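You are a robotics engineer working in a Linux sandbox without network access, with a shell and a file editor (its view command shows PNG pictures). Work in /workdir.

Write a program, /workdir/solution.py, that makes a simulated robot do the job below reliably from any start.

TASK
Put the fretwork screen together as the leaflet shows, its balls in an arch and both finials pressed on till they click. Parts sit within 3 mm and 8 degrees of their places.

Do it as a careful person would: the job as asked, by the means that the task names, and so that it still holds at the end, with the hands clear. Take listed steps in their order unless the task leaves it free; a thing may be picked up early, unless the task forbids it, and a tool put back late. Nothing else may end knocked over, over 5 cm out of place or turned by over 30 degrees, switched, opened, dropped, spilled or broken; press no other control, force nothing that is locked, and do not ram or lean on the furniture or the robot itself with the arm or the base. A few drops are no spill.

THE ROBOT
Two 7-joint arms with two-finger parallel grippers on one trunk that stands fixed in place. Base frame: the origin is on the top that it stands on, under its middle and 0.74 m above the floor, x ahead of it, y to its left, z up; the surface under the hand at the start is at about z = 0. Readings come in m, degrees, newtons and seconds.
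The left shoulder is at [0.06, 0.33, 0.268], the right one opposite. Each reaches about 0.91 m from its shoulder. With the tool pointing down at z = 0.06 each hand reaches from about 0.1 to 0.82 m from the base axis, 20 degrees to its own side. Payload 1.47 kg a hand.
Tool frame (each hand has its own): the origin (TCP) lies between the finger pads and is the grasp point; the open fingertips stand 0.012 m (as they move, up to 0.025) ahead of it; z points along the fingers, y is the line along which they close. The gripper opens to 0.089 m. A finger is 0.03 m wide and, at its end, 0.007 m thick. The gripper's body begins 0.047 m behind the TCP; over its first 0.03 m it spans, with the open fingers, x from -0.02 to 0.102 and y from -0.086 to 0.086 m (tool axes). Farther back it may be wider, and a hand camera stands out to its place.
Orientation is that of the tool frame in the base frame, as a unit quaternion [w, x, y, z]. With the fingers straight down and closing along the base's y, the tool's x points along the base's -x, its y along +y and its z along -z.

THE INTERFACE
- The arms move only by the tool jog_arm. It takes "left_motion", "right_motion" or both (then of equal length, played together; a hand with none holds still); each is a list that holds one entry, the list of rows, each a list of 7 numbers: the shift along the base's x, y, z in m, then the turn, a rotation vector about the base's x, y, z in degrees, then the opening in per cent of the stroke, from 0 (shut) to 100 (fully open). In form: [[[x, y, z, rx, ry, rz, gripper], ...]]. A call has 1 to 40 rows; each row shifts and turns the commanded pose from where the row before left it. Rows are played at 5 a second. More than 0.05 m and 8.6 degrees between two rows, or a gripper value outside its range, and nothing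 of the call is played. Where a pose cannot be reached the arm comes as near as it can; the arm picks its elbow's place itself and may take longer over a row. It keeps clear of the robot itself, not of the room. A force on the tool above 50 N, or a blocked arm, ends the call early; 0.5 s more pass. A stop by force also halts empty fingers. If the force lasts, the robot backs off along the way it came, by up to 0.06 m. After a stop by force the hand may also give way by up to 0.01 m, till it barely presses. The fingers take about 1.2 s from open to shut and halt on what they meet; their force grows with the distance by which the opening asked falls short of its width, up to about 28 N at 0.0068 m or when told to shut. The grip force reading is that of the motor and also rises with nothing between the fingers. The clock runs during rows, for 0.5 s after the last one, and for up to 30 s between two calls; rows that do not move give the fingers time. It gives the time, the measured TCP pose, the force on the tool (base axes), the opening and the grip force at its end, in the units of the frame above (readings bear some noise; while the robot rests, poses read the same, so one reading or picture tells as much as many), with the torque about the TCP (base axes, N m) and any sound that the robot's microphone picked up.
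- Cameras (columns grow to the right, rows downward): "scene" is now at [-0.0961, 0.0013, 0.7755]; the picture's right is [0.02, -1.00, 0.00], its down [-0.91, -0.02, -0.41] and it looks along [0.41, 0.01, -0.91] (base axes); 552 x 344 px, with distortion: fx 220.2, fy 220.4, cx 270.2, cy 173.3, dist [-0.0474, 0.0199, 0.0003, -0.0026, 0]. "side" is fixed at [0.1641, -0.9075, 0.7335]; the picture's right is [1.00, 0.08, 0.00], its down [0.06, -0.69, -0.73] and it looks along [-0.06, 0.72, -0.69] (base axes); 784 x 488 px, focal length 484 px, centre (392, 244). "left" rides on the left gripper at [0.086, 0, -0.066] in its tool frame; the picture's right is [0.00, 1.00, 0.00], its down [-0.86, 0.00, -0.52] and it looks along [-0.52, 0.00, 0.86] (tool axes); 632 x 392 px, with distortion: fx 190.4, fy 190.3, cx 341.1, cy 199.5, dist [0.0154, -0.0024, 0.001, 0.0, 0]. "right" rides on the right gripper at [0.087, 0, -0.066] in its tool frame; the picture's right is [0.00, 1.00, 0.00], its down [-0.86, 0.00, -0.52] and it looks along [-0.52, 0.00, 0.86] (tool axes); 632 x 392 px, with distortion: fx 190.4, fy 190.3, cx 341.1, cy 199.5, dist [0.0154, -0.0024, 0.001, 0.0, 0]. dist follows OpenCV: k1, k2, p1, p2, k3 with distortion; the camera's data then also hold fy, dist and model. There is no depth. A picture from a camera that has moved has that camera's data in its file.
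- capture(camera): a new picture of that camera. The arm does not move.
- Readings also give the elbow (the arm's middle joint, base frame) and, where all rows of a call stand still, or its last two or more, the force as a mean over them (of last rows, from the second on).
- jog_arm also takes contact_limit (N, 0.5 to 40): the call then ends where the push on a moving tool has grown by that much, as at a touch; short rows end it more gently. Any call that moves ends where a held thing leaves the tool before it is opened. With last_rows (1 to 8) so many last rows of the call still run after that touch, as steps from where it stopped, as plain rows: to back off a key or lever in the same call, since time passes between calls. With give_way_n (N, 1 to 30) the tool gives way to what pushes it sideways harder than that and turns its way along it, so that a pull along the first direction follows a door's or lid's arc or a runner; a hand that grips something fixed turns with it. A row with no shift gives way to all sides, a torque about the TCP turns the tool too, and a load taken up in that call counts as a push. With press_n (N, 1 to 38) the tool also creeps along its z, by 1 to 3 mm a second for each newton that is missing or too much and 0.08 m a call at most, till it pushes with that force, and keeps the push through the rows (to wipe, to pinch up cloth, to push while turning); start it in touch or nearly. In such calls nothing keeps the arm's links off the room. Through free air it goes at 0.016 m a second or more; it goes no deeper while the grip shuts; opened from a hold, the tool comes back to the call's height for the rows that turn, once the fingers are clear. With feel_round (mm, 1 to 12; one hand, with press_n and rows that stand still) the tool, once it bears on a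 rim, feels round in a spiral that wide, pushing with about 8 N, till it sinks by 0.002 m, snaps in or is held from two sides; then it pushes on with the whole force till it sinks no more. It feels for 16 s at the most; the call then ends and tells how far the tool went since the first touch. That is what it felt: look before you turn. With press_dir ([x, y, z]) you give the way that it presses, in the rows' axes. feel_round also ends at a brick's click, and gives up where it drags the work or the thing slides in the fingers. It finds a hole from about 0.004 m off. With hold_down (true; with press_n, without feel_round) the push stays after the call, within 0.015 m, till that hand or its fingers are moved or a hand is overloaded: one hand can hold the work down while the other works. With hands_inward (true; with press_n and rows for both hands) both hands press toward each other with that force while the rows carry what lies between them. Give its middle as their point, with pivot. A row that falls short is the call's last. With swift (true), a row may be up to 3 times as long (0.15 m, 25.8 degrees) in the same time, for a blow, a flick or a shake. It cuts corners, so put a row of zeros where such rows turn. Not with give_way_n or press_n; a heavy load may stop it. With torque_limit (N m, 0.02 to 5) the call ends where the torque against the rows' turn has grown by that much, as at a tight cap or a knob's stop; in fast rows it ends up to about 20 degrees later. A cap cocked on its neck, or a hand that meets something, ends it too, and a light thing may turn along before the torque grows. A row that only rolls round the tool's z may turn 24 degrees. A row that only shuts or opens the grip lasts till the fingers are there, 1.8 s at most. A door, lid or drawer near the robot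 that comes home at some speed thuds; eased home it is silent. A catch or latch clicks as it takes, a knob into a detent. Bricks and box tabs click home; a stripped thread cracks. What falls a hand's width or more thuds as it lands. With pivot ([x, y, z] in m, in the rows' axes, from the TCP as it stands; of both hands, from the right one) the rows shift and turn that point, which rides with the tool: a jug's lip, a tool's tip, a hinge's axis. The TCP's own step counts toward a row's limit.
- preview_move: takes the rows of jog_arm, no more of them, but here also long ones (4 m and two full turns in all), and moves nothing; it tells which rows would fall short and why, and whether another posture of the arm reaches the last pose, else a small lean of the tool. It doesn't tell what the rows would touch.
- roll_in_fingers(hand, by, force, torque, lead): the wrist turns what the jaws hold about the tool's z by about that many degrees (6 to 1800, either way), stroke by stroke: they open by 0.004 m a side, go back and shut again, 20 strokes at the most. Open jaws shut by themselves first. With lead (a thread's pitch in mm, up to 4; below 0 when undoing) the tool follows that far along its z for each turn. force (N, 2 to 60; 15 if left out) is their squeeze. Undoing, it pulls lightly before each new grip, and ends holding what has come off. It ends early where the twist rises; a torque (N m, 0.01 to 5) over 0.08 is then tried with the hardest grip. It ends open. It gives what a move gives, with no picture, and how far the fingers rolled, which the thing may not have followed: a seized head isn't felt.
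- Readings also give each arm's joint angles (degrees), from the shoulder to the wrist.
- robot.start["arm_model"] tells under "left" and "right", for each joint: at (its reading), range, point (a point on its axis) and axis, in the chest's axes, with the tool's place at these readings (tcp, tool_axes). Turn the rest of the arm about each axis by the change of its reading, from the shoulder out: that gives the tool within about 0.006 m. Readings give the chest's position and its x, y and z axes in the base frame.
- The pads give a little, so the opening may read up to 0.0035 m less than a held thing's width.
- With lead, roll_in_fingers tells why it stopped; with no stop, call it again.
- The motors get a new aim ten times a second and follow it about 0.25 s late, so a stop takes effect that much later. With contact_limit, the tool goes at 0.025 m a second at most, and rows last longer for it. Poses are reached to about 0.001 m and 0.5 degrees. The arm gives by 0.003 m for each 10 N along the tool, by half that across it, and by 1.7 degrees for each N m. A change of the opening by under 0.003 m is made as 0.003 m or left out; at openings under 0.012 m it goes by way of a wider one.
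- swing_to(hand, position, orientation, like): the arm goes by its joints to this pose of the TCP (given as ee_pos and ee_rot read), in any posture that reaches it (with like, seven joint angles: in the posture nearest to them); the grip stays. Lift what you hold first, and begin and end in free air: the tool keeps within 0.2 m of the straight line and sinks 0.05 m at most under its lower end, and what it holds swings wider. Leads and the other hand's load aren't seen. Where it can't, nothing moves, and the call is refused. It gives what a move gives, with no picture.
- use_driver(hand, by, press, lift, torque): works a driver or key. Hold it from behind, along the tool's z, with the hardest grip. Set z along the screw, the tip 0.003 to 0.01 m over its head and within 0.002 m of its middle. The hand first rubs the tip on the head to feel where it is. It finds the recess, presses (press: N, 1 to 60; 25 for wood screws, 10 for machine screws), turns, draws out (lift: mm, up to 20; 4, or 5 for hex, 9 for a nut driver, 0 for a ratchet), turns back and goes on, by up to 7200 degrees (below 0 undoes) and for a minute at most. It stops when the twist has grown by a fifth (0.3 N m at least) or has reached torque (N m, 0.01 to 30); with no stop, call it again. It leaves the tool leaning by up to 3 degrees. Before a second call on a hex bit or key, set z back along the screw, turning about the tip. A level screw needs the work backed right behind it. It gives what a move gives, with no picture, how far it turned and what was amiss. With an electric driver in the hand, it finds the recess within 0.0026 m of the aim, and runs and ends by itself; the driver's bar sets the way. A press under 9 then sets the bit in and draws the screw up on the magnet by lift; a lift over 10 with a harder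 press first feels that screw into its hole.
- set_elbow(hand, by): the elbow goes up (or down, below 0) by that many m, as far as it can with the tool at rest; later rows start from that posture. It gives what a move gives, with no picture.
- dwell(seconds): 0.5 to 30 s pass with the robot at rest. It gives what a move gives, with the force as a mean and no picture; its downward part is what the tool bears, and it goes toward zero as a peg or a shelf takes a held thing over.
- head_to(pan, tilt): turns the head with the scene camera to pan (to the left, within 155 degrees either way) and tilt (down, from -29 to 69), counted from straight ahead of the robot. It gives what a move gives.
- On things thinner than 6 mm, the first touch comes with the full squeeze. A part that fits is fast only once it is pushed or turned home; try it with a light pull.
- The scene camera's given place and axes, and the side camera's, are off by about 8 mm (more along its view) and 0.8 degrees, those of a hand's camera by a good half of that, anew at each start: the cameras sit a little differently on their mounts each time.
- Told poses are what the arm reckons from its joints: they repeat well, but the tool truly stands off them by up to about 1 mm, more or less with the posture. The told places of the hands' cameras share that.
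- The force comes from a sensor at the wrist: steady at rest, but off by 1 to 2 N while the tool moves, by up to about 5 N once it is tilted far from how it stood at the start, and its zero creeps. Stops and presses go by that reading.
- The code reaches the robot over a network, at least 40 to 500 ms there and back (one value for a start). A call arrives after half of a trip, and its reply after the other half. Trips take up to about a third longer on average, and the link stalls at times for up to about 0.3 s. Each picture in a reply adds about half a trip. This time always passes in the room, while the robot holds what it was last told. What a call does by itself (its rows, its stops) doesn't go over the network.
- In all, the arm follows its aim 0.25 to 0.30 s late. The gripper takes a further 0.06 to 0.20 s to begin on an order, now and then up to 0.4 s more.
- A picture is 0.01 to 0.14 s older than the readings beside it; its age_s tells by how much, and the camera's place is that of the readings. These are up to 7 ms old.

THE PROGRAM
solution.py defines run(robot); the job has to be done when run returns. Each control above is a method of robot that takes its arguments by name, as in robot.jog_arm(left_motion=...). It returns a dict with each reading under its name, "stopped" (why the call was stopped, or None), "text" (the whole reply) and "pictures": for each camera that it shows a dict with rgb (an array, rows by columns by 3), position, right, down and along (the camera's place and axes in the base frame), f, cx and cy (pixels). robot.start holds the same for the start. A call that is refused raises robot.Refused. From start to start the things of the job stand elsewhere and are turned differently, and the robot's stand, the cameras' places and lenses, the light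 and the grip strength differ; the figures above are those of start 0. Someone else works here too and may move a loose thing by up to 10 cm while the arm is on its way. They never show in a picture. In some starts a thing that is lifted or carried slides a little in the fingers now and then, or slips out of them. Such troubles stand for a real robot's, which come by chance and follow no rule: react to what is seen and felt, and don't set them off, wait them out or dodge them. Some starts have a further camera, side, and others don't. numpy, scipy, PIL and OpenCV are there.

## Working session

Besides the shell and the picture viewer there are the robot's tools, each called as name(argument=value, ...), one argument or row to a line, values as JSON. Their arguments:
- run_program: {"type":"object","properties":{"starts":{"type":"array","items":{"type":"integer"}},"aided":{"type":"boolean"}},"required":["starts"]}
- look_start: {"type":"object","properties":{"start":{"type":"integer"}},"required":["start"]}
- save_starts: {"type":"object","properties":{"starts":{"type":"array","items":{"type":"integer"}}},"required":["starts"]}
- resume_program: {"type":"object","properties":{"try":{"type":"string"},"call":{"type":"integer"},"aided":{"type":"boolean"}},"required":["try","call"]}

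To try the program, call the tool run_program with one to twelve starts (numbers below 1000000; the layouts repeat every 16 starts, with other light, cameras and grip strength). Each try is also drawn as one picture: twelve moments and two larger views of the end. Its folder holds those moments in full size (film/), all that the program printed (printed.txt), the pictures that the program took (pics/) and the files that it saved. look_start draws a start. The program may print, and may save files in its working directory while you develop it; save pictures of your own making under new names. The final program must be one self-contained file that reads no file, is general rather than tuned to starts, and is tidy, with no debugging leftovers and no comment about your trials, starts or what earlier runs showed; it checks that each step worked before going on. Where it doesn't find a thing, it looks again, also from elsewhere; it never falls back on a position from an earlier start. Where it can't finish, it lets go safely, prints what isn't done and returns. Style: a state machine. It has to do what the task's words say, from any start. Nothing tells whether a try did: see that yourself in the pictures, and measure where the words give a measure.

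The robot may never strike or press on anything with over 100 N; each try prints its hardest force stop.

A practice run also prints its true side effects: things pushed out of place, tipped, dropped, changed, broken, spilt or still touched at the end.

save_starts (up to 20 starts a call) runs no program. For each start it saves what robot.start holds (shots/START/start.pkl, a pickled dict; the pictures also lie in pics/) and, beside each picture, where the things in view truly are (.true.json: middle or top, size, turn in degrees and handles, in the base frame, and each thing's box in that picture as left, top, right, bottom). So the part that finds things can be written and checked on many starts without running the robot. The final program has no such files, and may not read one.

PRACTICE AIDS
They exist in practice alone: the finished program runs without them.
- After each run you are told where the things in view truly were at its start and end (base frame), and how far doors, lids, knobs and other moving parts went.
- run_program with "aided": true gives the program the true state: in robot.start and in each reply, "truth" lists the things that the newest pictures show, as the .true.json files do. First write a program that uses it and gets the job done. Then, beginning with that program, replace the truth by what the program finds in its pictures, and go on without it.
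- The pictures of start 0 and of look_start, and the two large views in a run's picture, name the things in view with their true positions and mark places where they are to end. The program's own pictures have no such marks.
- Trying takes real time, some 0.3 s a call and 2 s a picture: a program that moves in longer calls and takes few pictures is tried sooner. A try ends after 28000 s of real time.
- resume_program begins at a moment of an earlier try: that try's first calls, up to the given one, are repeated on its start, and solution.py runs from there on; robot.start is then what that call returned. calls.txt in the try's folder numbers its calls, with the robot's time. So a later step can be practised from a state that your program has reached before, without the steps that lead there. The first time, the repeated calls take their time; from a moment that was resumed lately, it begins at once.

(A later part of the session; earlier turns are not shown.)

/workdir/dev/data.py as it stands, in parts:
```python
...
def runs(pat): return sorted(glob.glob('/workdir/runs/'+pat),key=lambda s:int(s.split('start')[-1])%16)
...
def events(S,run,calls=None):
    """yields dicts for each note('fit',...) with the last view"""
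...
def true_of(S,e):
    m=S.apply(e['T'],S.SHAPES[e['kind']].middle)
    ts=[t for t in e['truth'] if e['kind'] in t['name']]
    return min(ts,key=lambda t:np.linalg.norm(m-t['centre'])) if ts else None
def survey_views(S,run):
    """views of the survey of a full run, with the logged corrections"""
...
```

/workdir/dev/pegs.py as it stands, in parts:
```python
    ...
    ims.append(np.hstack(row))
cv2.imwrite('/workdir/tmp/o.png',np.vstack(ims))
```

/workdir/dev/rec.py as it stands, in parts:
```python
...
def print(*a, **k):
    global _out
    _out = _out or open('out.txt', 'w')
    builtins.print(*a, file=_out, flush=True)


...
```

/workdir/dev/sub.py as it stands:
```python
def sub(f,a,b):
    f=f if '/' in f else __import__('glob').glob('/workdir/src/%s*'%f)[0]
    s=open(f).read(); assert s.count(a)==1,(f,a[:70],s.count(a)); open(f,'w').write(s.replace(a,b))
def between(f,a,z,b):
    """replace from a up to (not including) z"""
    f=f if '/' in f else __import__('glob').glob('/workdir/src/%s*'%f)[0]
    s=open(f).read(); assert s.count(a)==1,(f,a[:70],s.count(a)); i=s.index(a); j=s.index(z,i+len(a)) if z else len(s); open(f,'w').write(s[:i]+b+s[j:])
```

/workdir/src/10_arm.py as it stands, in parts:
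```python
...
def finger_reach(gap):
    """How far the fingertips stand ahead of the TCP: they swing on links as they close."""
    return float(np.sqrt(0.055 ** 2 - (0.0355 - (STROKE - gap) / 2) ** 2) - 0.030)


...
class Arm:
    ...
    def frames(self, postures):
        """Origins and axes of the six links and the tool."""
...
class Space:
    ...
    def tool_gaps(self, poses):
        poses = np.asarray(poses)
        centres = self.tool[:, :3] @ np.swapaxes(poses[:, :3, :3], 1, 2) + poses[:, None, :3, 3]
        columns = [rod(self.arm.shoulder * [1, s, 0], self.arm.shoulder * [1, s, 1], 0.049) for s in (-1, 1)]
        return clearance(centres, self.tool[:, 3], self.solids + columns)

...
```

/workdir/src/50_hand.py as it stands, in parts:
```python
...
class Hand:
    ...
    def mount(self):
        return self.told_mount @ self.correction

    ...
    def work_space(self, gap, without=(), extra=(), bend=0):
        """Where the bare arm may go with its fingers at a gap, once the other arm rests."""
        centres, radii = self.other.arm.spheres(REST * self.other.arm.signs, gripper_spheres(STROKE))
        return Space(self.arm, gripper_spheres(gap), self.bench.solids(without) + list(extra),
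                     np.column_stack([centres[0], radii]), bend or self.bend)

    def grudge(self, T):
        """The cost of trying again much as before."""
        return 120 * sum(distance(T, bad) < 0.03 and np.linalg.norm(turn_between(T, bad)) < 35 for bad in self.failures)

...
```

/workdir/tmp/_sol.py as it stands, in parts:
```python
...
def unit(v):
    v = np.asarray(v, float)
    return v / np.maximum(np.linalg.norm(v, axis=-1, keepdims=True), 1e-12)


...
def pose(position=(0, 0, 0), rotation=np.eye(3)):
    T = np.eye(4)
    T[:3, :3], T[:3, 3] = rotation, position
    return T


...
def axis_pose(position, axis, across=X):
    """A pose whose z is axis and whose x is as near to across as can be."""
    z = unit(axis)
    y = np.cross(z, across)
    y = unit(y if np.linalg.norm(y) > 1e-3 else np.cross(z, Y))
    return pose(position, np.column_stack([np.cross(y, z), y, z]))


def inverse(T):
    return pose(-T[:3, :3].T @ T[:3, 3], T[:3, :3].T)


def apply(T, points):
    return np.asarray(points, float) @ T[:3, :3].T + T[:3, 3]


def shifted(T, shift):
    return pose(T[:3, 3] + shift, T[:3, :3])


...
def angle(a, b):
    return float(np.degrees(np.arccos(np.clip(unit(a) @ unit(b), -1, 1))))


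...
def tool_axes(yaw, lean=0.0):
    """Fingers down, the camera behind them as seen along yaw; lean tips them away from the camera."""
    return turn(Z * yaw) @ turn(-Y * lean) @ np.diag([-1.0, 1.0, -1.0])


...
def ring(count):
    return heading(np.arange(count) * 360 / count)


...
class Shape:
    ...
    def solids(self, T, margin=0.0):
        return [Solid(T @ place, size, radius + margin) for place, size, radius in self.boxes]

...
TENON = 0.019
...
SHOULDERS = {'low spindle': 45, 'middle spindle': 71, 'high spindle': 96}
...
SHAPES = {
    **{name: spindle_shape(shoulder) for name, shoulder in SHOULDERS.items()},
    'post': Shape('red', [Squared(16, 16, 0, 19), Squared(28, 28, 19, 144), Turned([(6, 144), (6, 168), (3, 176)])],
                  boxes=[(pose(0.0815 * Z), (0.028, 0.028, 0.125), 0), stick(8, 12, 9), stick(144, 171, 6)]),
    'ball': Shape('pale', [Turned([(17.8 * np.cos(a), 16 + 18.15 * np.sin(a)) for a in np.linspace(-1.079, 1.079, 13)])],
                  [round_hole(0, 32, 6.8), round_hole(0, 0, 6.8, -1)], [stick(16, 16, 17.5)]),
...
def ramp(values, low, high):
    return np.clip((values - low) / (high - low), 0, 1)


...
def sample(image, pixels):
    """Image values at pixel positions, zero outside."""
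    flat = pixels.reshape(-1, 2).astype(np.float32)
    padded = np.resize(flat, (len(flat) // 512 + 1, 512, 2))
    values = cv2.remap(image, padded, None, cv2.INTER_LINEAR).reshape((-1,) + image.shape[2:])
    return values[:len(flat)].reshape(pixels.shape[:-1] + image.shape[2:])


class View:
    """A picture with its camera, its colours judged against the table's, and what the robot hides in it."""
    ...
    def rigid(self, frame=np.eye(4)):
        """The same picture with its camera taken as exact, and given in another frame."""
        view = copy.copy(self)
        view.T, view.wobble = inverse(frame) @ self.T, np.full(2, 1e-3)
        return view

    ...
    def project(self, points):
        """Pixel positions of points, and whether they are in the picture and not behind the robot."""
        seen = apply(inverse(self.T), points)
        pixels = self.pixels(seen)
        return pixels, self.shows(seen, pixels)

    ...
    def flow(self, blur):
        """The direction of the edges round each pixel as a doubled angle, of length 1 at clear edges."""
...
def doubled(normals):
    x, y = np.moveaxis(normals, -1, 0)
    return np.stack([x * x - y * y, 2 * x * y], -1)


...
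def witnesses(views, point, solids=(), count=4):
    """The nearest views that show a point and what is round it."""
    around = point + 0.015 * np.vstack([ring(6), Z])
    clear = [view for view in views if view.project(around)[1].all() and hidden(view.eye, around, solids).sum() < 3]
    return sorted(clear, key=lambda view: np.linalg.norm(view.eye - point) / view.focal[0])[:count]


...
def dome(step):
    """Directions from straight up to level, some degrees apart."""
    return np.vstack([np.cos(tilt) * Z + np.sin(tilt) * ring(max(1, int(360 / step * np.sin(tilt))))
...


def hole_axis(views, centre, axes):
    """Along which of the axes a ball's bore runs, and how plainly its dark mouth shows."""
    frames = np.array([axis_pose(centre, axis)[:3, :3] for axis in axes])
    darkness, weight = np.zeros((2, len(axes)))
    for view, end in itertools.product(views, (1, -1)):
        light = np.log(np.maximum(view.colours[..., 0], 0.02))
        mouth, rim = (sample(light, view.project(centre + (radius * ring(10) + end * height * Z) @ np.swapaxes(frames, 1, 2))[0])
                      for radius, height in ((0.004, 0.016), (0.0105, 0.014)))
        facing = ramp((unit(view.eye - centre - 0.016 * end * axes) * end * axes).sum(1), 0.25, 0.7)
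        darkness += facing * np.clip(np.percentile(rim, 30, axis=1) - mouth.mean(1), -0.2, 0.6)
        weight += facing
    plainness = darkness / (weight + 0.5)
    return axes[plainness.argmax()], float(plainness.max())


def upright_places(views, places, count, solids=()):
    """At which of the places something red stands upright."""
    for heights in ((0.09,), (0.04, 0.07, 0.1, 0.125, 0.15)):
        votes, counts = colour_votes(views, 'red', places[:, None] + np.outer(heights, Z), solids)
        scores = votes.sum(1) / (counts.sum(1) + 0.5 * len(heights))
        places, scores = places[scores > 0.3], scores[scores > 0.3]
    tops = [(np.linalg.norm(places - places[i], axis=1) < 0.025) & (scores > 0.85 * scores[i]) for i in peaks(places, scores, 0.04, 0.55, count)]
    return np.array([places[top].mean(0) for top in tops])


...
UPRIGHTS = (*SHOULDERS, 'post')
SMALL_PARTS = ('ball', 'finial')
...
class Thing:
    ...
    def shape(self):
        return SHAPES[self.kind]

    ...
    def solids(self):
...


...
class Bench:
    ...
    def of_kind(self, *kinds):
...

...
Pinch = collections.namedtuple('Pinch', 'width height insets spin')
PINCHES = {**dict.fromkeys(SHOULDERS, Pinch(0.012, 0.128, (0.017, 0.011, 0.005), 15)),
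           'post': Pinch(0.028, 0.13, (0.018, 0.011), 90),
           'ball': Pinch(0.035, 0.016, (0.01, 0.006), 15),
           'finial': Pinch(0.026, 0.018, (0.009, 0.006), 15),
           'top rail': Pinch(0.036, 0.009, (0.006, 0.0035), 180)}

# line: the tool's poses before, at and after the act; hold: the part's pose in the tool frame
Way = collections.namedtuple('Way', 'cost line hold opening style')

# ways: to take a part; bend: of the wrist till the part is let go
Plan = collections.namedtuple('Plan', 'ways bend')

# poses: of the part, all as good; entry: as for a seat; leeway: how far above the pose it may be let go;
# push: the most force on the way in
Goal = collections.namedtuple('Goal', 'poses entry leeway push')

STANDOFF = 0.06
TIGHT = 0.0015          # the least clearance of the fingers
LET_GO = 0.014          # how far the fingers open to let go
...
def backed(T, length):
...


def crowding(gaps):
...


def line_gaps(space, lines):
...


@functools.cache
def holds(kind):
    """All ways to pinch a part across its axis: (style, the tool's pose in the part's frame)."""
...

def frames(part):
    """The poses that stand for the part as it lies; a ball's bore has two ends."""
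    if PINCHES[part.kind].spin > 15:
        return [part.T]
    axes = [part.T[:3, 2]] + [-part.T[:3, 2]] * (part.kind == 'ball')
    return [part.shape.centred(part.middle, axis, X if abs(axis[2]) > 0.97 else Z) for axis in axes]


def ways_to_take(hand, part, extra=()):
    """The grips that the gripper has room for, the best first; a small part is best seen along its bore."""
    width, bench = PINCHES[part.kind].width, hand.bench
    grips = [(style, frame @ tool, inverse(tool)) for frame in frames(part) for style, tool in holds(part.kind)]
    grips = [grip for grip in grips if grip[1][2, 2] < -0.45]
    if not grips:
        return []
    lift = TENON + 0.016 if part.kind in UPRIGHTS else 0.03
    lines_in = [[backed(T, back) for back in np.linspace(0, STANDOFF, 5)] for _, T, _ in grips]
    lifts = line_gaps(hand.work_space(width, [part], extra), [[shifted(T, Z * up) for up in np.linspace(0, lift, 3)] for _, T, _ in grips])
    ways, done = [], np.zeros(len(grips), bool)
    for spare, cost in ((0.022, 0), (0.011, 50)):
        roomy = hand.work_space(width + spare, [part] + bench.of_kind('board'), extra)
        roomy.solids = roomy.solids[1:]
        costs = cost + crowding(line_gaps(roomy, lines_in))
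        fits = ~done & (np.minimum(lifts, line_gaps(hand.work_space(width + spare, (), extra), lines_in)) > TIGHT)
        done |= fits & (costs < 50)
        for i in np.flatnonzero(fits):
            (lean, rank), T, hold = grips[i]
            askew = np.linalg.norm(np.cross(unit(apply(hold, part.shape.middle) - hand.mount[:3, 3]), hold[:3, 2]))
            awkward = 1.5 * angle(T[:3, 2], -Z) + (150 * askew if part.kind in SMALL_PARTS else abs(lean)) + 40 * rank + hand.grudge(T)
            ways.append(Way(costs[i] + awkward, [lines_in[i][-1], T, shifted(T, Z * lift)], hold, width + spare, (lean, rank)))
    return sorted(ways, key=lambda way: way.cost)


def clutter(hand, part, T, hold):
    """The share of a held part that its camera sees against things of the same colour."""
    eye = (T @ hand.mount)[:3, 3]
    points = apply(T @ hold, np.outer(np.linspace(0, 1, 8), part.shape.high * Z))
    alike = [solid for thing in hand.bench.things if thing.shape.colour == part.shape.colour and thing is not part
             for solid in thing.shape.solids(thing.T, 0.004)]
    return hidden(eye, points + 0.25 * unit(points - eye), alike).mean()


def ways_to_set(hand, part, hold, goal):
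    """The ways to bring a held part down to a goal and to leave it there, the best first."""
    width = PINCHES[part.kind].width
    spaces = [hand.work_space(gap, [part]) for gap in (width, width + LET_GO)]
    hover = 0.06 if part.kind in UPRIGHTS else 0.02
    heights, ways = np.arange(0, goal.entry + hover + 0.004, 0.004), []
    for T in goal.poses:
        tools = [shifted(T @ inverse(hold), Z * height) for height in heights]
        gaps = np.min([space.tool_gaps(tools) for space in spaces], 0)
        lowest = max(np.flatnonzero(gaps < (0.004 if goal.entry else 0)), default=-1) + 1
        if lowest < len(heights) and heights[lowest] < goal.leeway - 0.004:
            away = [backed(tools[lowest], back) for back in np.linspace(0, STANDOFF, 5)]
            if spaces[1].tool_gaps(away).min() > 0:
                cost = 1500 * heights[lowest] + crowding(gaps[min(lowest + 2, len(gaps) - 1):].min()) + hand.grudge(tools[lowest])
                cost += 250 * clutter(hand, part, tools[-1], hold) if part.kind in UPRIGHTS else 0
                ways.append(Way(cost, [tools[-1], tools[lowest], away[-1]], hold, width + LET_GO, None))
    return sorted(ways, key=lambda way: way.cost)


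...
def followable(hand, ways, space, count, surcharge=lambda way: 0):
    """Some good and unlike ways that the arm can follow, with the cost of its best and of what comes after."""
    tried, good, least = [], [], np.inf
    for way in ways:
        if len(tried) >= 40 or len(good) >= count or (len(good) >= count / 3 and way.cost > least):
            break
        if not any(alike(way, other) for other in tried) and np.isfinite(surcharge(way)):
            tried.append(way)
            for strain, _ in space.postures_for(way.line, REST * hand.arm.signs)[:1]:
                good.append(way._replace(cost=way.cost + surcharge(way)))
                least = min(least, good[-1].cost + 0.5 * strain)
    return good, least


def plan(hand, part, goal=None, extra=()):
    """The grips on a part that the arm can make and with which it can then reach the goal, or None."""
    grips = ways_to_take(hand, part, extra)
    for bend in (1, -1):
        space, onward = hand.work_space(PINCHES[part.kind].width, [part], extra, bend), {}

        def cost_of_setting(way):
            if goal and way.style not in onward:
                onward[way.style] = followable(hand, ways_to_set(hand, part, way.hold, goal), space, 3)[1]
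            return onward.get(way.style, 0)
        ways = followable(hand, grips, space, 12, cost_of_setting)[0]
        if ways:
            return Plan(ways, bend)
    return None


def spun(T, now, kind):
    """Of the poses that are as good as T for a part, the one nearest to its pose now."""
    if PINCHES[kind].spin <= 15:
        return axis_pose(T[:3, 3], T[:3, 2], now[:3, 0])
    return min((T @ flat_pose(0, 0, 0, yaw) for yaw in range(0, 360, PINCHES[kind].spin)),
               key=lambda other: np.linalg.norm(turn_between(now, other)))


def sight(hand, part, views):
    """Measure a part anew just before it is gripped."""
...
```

```bash
cd /workdir/dev; python3 - <<'E'
from sub import *
between('70','''# line: the tool's poses before''','''# ways: to take a part''','''# line: the tool's poses before, at and after the act; hold: the part's pose in the tool frame
Way = collections.namedtuple('Way', 'cost line hold pinch opening')

''')
sub('70','''# poses: of the part, all as good; entry: as for a seat; leeway: how far above the pose it may be let go;
# push: the most force on the way in
Goal = collections.namedtuple('Goal', 'poses entry leeway push')
''','''# poses: of the part, all as good; entry: as for a seat; leeway: how far above the pose it may be let go;
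# snug: whether it has to be worked in
Goal = collections.namedtuple('Goal', 'poses entry leeway snug')
''')
between('70','''@functools.cache
def holds(kind):''','''def frames(part):''','''def rare_pinches(kind):
    """Pinches for a part that leaves no room for the usual one."""
    usual = PINCHES[kind]
    if kind in SHOULDERS:
        shoulder = SHOULDERS[kind] / 1000
        return ([Pinch(0.012, height, (0.006, 0.004, 0.0025), 15) for height in np.arange(0.146, shoulder + 0.016, -0.018)]
                + [Pinch(0.019, height, (0.007, 0.004), 15) for height in np.arange(0.033, shoulder, 0.02)])
    if kind == 'post':
        return [usual._replace(height=height, insets=(0.011, 0.006)) for height in (0.13, 0.1, 0.07, 0.04)]
    return [usual._replace(spin=7.5) if kind in SMALL_PARTS else usual]


@functools.cache
def holds(pinch):
    """All ways to make a pinch across a part's axis: the tool's poses in the part's frame, and the ranks of their insets."""
    tools = [backed(pose(Z * pinch.height, tool_axes(spin, lean)), finger_reach(pinch.width) - inset)
             for lean in range(-90, 91, 15) for spin in np.arange(0, 360, pinch.spin) for inset in pinch.insets]
    return np.array(tools), np.arange(len(tools)) % len(pinch.insets)


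''')
between('70','''def ways_to_take(hand, part, extra=()):''','''def clutter(''','''def awkwardness(hand, part, T, hold):
    """What speaks against a grip, given as the tool's pose and the part's in the tool frame.

    A small part is best seen along its bore, and a long one best held from its top with its foot in sight."""
    eye, cost = hand.mount[:3, 3], 1.5 * angle(T[:3, 2], -Z) + hand.grudge(T)
    if part.kind in SMALL_PARTS:
        return cost + 150 * np.linalg.norm(np.cross(unit(apply(hold, part.shape.middle) - eye), hold[:3, 2]))
    return cost + angle(hold[:3, 2], -Z) + 5 * max(angle(hold[:3, 3] - eye, hand.mount[:3, 2]) - 35, 0) * (part.kind in UPRIGHTS)


def ways_to_take(hand, part, pinch, spares, extra=()):
    """The grips with a pinch that the gripper has room for, with its fingers wider by one of the spares."""
    tools, ranks = holds(pinch)
    grips = np.concatenate([frame @ tools for frame in frames(part)])
    chosen = np.flatnonzero(grips[:, 2, 2] < -0.45)
    if len(chosen):
        chosen = chosen[hand.work_space(pinch.width + spares[-1], (), extra).tool_gaps(grips[chosen]) > TIGHT]
    if not len(chosen):
        return []
    lift = TENON + 0.016 if part.kind in UPRIGHTS else 0.03
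    lines_in = [[backed(T, back) for back in np.linspace(0, STANDOFF, 5)] for T in grips[chosen]]
    lifts = line_gaps(hand.work_space(pinch.width, [part], extra), [[shifted(T, Z * up) for up in (lift / 2, lift)] for T in grips[chosen]])
    ways, done = [], np.zeros(len(chosen), bool)
    for squeeze, spare in enumerate(spares):
        roomy = hand.work_space(pinch.width + spare, [part] + hand.bench.of_kind('board'), extra)
        roomy.solids = roomy.solids[1:]
        costs = 50 * squeeze + crowding(line_gaps(roomy, lines_in)) + 40 * ranks[chosen % len(tools)]
        fits = ~done & (np.minimum(lifts, line_gaps(hand.work_space(pinch.width + spare, (), extra), lines_in)) > TIGHT)
        done |= fits & (costs < 50 + 40 * ranks[chosen % len(tools)])
        for i in np.flatnonzero(fits):
            T, hold = lines_in[i][0], inverse(tools[chosen[i] % len(tools)])
            ways.append(Way(costs[i] + awkwardness(hand, part, T, hold), [lines_in[i][-1], T, shifted(T, Z * lift)], hold, pinch, pinch.width + spare))
    return ways


''')
sub('70','''def ways_to_set(hand, part, hold, goal):
    """The ways to bring a held part down to a goal and to leave it there, the best first."""
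    width = PINCHES[part.kind].width
    spaces = [hand.work_space(gap, [part]) for gap in (width, width + LET_GO)]
''','''def ways_to_set(hand, part, hold, pinch, goal):
    """The ways to bring a held part down to a goal and to leave it there."""
    spaces = [hand.work_space(gap, [part]) for gap in (pinch.width, pinch.width + LET_GO)]
''')
sub('70','''hold, width + LET_GO, None))
    return sorted(ways, key=lambda way: way.cost)
''','''hold, pinch, pinch.width + LET_GO))
    return ways
''')
sub('70','''    for way in ways:
        if len(tried) >= 40''','''    for way in sorted(ways, key=lambda way: way.cost):
        if len(tried) >= 40''')
between('70','''def plan(hand, part, goal=None, extra=()):''','''def spun(''','''def plan(hand, part, goal=None, extra=(), tight=False):
    """The grips on a part that the arm can make and with which it can then reach the goal, or None.

    tight: whether rare pinches and a narrow opening have to do."""
    pinches, spares = (rare_pinches(part.kind), (0.022, 0.011, 0.006)) if tight else ([PINCHES[part.kind]], (0.022, 0.011))
    grips = [way for pinch in pinches for way in ways_to_take(hand, part, pinch, spares, extra)]
    for bend in (1, -1):
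        space, onward = hand.work_space(pinches[0].width, [part], extra, bend), {}

        def cost_of_setting(way):
            style = tuple(way.hold[:3, 2:].round(3).flat)
            if goal and style not in onward:
                onward[style] = followable(hand, ways_to_set(hand, part, way.hold, way.pinch, goal), space, 3)[1]
            return onward.get(style, 0)
        ways = followable(hand, grips, space, 12, cost_of_setting)[0]
        if ways:
            return Plan(ways, bend)
    return None


''')
E
cat > bore.py <<'E'
from data import *
import sys,pickle,os
S=__import__('build').load()
cache='/workdir/tmp/bore.pkl'
if not os.path.exists(cache):
    items=[]
    for d in runs('022_*'):
        b,head,views,truth=survey_views(S,d)
        for t in truth:
            if 'ball' in t['name']:
                c=np.array(t['centre']); vs=S.witnesses(views,c,S.MAST,5)
                items.append(('survey',d[-6:],0,c,t['tilt'],vs))
        for e in events(S,d):
            if e['kind']=='ball' and e['tag'] in('sight','hold'):
                t=true_of(S,e)
                if t: items.append((e['tag'],d[-6:],e['call'],S.apply(e['T'],S.SHAPES['ball'].middle),t['tilt'],[e['view'].rigid()]))
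    import copy
    out=[]
    for tag,d,call,c,tilt,vs in items:
        small=[]
        for v in vs:
            px=v.project(c)[0]; x0,y0=np.maximum(np.rint(px).astype(int)-70,0)
            small.append(dict(T=v.T,focal=v.focal,centre=v.centre-(x0,y0),lens=v.lens,colours=v.colours[y0:y0+140,x0:x0+140].copy(),rgb=v.rgb[y0:y0+140,x0:x0+140].copy(),robot=v.robot[y0:y0+140,x0:x0+140].copy(),masks={k:m[y0:y0+140,x0:x0+140].copy() for k,m in v.masks.items()},wobble=v.wobble,flows={}))
        out.append((tag,d,call,c,tilt,small))
    pickle.dump(out,open(cache,'wb'))
def load():
    for tag,d,call,c,tilt,small in pickle.load(open(cache,'rb')):
        vs=[]
        for s in small:
            v=S.View.__new__(S.View); v.__dict__.update(s); vs.append(v)
        yield tag,d,call,c,min(tilt,180-tilt),vs
if __name__=='__main__':
    import collections
    res=collections.defaultdict(list)
    for tag,d,call,c,tilt,vs in load():
        if not vs: continue
        a,p=S.hole_axis(vs,c,S.dome(7.5)); e=abs(S.angle(a,S.Z)-tilt); res[tag].append(e)
        if e>12: print(tag,d,call,c.round(3),'true',tilt,'got',round(S.angle(a,S.Z)),'plain',round(p,2),len(vs))
    for k,v in res.items(): print(k,len(v),np.percentile(v,[50,90,100]).round())
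E
time python3 bore.py
```

```text
survey start0 0 [ 0.132 -0.528  0.016] true 0 got 15 plain 0.49 5
hold start0 327 [0.19  0.049 0.109] true 1 got 30 plain 0.27 1
hold start0 416 [ 0.189 -0.051  0.123] true 2 got 38 plain 0.21 1
hold start0 438 [0.19  0.099 0.125] true 2 got 38 plain 0.34 1
survey start1 0 [ 0.119 -0.554  0.016] true 0 got 15 plain 0.5 5
survey start1 0 [ 0.192 -0.578  0.016] true 0 got 15 plain 0.5 5
hold start1 385 [ 0.19  -0.05   0.121] true 1 got 45 plain 0.14 1
hold start1 405 [0.19 0.   0.11] true 0 got 38 plain 0.33 1
hold start1 452 [0.19  0.05  0.111] true 1 got 52 plain 0.16 1
hold start1 477 [ 0.191 -0.151  0.11 ] true 1 got 45 plain 0.16 1
survey start2 0 [ 0.163 -0.69   0.016] true 0 got 15 plain 0.49 5
survey start2 0 [ 0.278 -0.544  0.028] true 0 got 15 plain 0.54 5
survey start2 0 [ 0.323 -0.636  0.016] true 0 got 15 plain 0.55 5
hold start2 355 [ 0.189 -0.1    0.135] true 2 got 52 plain 0.12 1
survey start3 0 [ 0.246 -0.493  0.028] true 0 got 15 plain 0.54 5
survey start3 0 [ 0.242 -0.577  0.016] true 0 got 15 plain 0.48 5
hold start3 92 [ 0.35  -0.062  0.036] true 6 got 52 plain 0.34 1
sight start3 279 [ 0.35  -0.06   0.016] true 0 got 75 plain 0.0 1
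hold start3 308 [ 0.19  -0.051  0.121] true 1 got 52 plain 0.21 1
hold start3 330 [ 0.19  -0.     0.108] true 1 got 45 plain 0.22 1
hold start3 351 [ 0.19  -0.1    0.105] true 1 got 60 plain 0.2 1
hold start3 374 [0.189 0.05  0.106] true 1 got 52 plain 0.21 1
hold start3 394 [ 0.19  -0.15   0.124] true 1 got 30 plain 0.26 1
survey start4 0 [ 0.265 -0.266  0.017] true 65 got 82 plain 0.04 5
survey start4 0 [ 0.139 -0.591  0.016] true 0 got 15 plain 0.54 5
survey start4 0 [ 0.205 -0.676  0.016] true 0 got 15 plain 0.5 5
sight start4 235 [ 0.266 -0.266  0.018] true 65 got 82 plain 0.11 1
hold start4 315 [ 0.191 -0.15   0.203] true 62 got 45 plain 0.17 1
hold start4 331 [ 0.19  -0.15   0.182] true 61 got 45 plain 0.17 1
hold start4 335 [ 0.191 -0.15   0.203] true 61 got 45 plain 0.17 1
hold start4 341 [ 0.193 -0.15   0.182] true 61 got 45 plain 0.17 1
hold start4 345 [ 0.191 -0.151  0.203] true 61 got 45 plain 0.17 1
hold start4 355 [ 0.19  -0.151  0.203] true 60 got 45 plain 0.18 1
hold start4 361 [ 0.187 -0.149  0.182] true 60 got 45 plain 0.18 1
hold start4 370 [ 0.188 -0.151  0.183] true 60 got 45 plain 0.16 1
sight start4 480 [ 0.455 -0.081  0.018] true 65 got 38 plain 0.12 1
hold start4 486 [ 0.191 -0.15   0.204] true 1 got 82 plain 0.29 1
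hold start4 490 [ 0.191 -0.151  0.12 ] true 1 got 90 plain 0.31 1
hold start4 584 [ 0.191 -0.05   0.128] true 2 got 45 plain 0.19 1
survey start7 0 [ 0.256 -0.382  0.016] true 0 got 15 plain 0.48 5
hold start9 286 [ 0.19  -0.101  0.121] true 1 got 60 plain 0.2 1
hold start9 307 [ 0.19  -0.051  0.116] true 2 got 30 plain 0.15 1
survey 40 [ 8. 15. 18.]
sight 72 [ 0.  8. 75.]
hold 108 [ 8. 44. 89.]
real	0m54.297s
user	0m50.758s
sys	0m2.869s
```

```bash
cd /workdir/dev; python3 - <<'E'
from bore import *
ims=[]
for tag,d,call,c,tilt,vs in load():
    if d=='start4' and tilt>30 and call in(0,235,237,315,331,480):
        for v in vs:
            px=v.project(c)[0]; r=int(1.5*.018*v.focal[0]/S.apply(S.inverse(v.T),c)[2])+3; x,y=np.rint(px).astype(int)
            im=v.rgb[max(y-r,0):y+r,max(x-r,0):x+r,::-1]; im=cv2.resize(im,(180,180),interpolation=cv2.INTER_CUBIC); im=(255*(im/np.percentile(im,99)).clip(0,1)).astype(np.uint8)
            cv2.putText(im,'%s %d'%(tag,call),(2,12),0,.45,(0,0,255)); ims.append(im)
while len(ims)%5: ims.append(ims[0]*0)
cv2.imwrite('/workdir/tmp/o.png',np.vstack([np.hstack(ims[i:i+5]) for i in range(0,len(ims),5)]))
E
```

```text
(no output)
```

View /workdir/tmp/o.png

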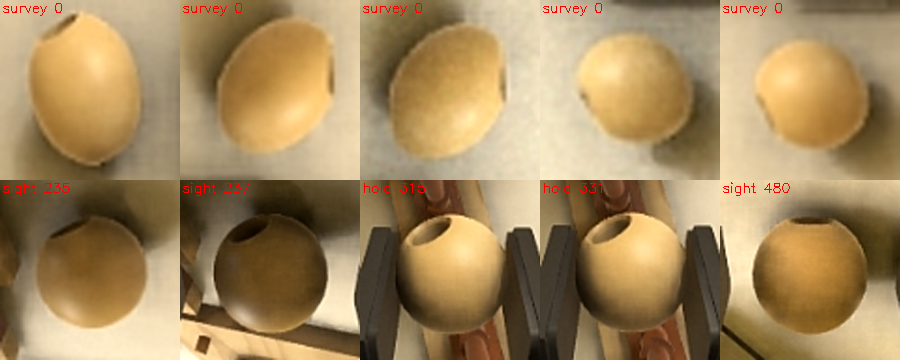

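```bash
cd /workdir/dev; python3 - <<'E'
from sub import *
between('40','''def hole_axis(views, centre, axes):''','''def upright_places''','''def bore_evidence(views, centre, axes):
    """How plainly the views show the rim of a ball's bore, darker within, at the ends of each axis."""
    frames = np.swapaxes([axis_pose(centre, axis)[:3, :3] for axis in axes], 1, 2)
    evidence, weight = np.zeros((2, len(axes)))
    for view, end in itertools.product(views, (1, -1)):
        within, rim, beyond = (centre + (radius * ring(16) + end * 0.016 * Z) @ frames for radius in (0.0045, 0.0068, 0.0091))
        inner, middle, outer = (view.project(points)[0] for points in (within, rim, beyond))
        light = np.log(np.maximum(view.colours[..., 0], 0.02))
        along = unit(np.roll(middle, 1, 1) - np.roll(middle, -1, 1))
        edge = np.maximum(-(sample(view.flow(1.0), middle) * doubled(along)).sum(-1), 0)
        contrast = np.tanh((sample(light, outer) - sample(light, inner)) / 0.3)
        facing = ramp((unit(view.eye - rim) * unit(rim - centre)).sum(-1), 0.05, 0.35) * ramp(end * axes @ unit(view.eye - centre), 0.1, 0.6)[:, None]
        evidence += (facing * (0.2 + edge) * contrast).mean(1)
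        weight += facing.mean(1)
    return evidence / (weight + 0.3)


''')
E
cat > bore2.py <<'E'
from bore import *
import collections
res=collections.defaultdict(list); D=S.dome(5)
for tag,d,call,c,tilt,vs in load():
    if not vs or (tag=='hold' and .09<c[2]<.14): continue
    ev=S.bore_evidence(vs,c,D); a=D[ev.argmax()]; p=ev.max(); e=abs(S.angle(a,S.Z)-tilt); res[tag].append((e,p))
    if e>10 or tilt>20 or p<.3: print(tag,d,call,c.round(3),'true',tilt,'got',round(S.angle(a,S.Z)),'plain',round(p,2),'other',round(ev[abs(D@a)<.87].max(),2),len(vs))
for k,v in res.items(): print(k,len(v),np.percentile(v,[0,10,50,90,100],axis=0).round(2).T)
E
python3 bore2.py
```

```text
survey start0 0 [ 0.36  -0.559  0.017] true 65 got 65 plain 0.54 other 0.16 5
sight start0 289 [ 0.359 -0.557  0.017] true 65 got 65 plain 0.75 other 0.05 1
sight start0 291 [ 0.359 -0.557  0.018] true 65 got 65 plain 0.8 other 0.09 1
hold start3 92 [ 0.35  -0.062  0.036] true 6 got 60 plain 0.42 other 0.34 1
sight start3 279 [ 0.35  -0.06   0.016] true 0 got 75 plain 0.01 other 0.01 1
survey start4 0 [ 0.265 -0.266  0.017] true 65 got 50 plain 0.16 other 0.07 5
sight start4 235 [ 0.266 -0.266  0.018] true 65 got 65 plain 0.22 other 0.2 1
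sight start4 237 [ 0.266 -0.266  0.018] true 65 got 65 plain 0.45 other 0.22 1
hold start4 244 [ 0.191 -0.15   0.202] true 61 got 60 plain 0.48 other 0.19 1
hold start4 250 [ 0.191 -0.151  0.181] true 62 got 60 plain 0.48 other 0.2 1
hold start4 254 [ 0.191 -0.15   0.202] true 61 got 60 plain 0.49 other 0.19 1
hold start4 260 [ 0.191 -0.15   0.181] true 61 got 60 plain 0.49 other 0.19 1
hold start4 264 [ 0.191 -0.15   0.203] true 62 got 60 plain 0.51 other 0.2 1
hold start4 270 [ 0.193 -0.15   0.181] true 61 got 60 plain 0.46 other 0.19 1
hold start4 274 [ 0.191 -0.15   0.203] true 62 got 60 plain 0.5 other 0.2 1
hold start4 280 [ 0.192 -0.147  0.181] true 61 got 60 plain 0.48 other 0.2 1
hold start4 284 [ 0.191 -0.151  0.203] true 62 got 60 plain 0.51 other 0.22 1
hold start4 290 [ 0.188 -0.149  0.182] true 61 got 60 plain 0.5 other 0.19 1
hold start4 294 [ 0.19  -0.15   0.203] true 61 got 60 plain 0.51 other 0.21 1
hold start4 300 [ 0.188 -0.152  0.182] true 61 got 60 plain 0.51 other 0.2 1
hold start4 304 [ 0.191 -0.151  0.203] true 62 got 60 plain 0.5 other 0.21 1
hold start4 310 [ 0.192 -0.153  0.182] true 62 got 60 plain 0.47 other 0.19 1
hold start4 315 [ 0.191 -0.15   0.203] true 62 got 60 plain 0.33 other 0.27 1
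hold start4 321 [ 0.19  -0.15   0.182] true 61 got 60 plain 0.33 other 0.28 1
hold start4 325 [ 0.191 -0.15   0.204] true 61 got 60 plain 0.36 other 0.27 1
hold start4 331 [ 0.19  -0.15   0.182] true 61 got 60 plain 0.33 other 0.28 1
hold start4 335 [ 0.191 -0.15   0.203] true 61 got 60 plain 0.31 other 0.28 1
hold start4 341 [ 0.193 -0.15   0.182] true 61 got 60 plain 0.33 other 0.28 1
hold start4 345 [ 0.191 -0.151  0.203] true 61 got 60 plain 0.33 other 0.27 1
hold start4 351 [ 0.19  -0.147  0.182] true 60 got 60 plain 0.34 other 0.27 1
hold start4 355 [ 0.19  -0.151  0.203] true 60 got 60 plain 0.32 other 0.27 1
hold start4 361 [ 0.187 -0.149  0.182] true 60 got 60 plain 0.35 other 0.27 1
hold start4 365 [ 0.191 -0.151  0.204] true 60 got 60 plain 0.33 other 0.27 1
hold start4 370 [ 0.188 -0.151  0.183] true 60 got 60 plain 0.32 other 0.27 1
hold start4 374 [ 0.19  -0.151  0.203] true 60 got 60 plain 0.33 other 0.27 1
hold start4 380 [ 0.191 -0.153  0.183] true 60 got 60 plain 0.33 other 0.26 1
hold start4 386 [ 0.19  -0.151  0.203] true 60 got 55 plain 0.42 other 0.27 1
hold start4 392 [ 0.191 -0.15   0.182] true 60 got 55 plain 0.42 other 0.25 1
hold start4 396 [ 0.191 -0.151  0.203] true 60 got 55 plain 0.42 other 0.26 1
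hold start4 402 [ 0.191 -0.149  0.183] true 60 got 60 plain 0.38 other 0.25 1
hold start4 406 [ 0.19  -0.15   0.203] true 61 got 60 plain 0.4 other 0.26 1
hold start4 412 [ 0.193 -0.15   0.182] true 61 got 60 plain 0.41 other 0.25 1
hold start4 416 [ 0.19  -0.15   0.203] true 61 got 60 plain 0.42 other 0.25 1
hold start4 422 [ 0.191 -0.148  0.182] true 62 got 60 plain 0.42 other 0.25 1
hold start4 426 [ 0.192 -0.15   0.203] true 62 got 60 plain 0.43 other 0.26 1
hold start4 432 [ 0.188 -0.148  0.183] true 62 got 60 plain 0.45 other 0.26 1
hold start4 436 [ 0.191 -0.151  0.203] true 62 got 60 plain 0.45 other 0.25 1
hold start4 442 [ 0.189 -0.152  0.182] true 63 got 60 plain 0.44 other 0.26 1
hold start4 446 [ 0.191 -0.151  0.203] true 62 got 60 plain 0.45 other 0.25 1
hold start4 452 [ 0.192 -0.154  0.182] true 63 got 60 plain 0.44 other 0.26 1
hold start4 458 [ 0.449 -0.081  0.038] true 56 got 55 plain 0.47 other 0.33 1
hold start4 462 [ 0.451 -0.08   0.019] true 56 got 55 plain 0.44 other 0.31 1
sight start4 478 [ 0.454 -0.081  0.018] true 65 got 45 plain 0.23 other 0.12 1
sight start4 480 [ 0.455 -0.081  0.018] true 65 got 65 plain 0.31 other 0.21 1
hold start4 486 [ 0.191 -0.15   0.204] true 1 got 80 plain 0.36 other 0.33 1
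survey start6 0 [ 0.198 -0.736  0.017] true 90 got 90 plain 0.42 other 0.24 5
survey 40 [[ 0.    0.    5.    5.   15.  ]
 [ 0.16  0.55  0.73  0.87  0.99]]
sight 72 [[ 0.    0.    0.    5.   75.  ]
 [ 0.01  0.56  0.75  0.83  0.88]]
hold 79 [[ 0.    0.    1.    5.   79.  ]
 [ 0.31  0.33  0.45  0.56  0.74]]
```

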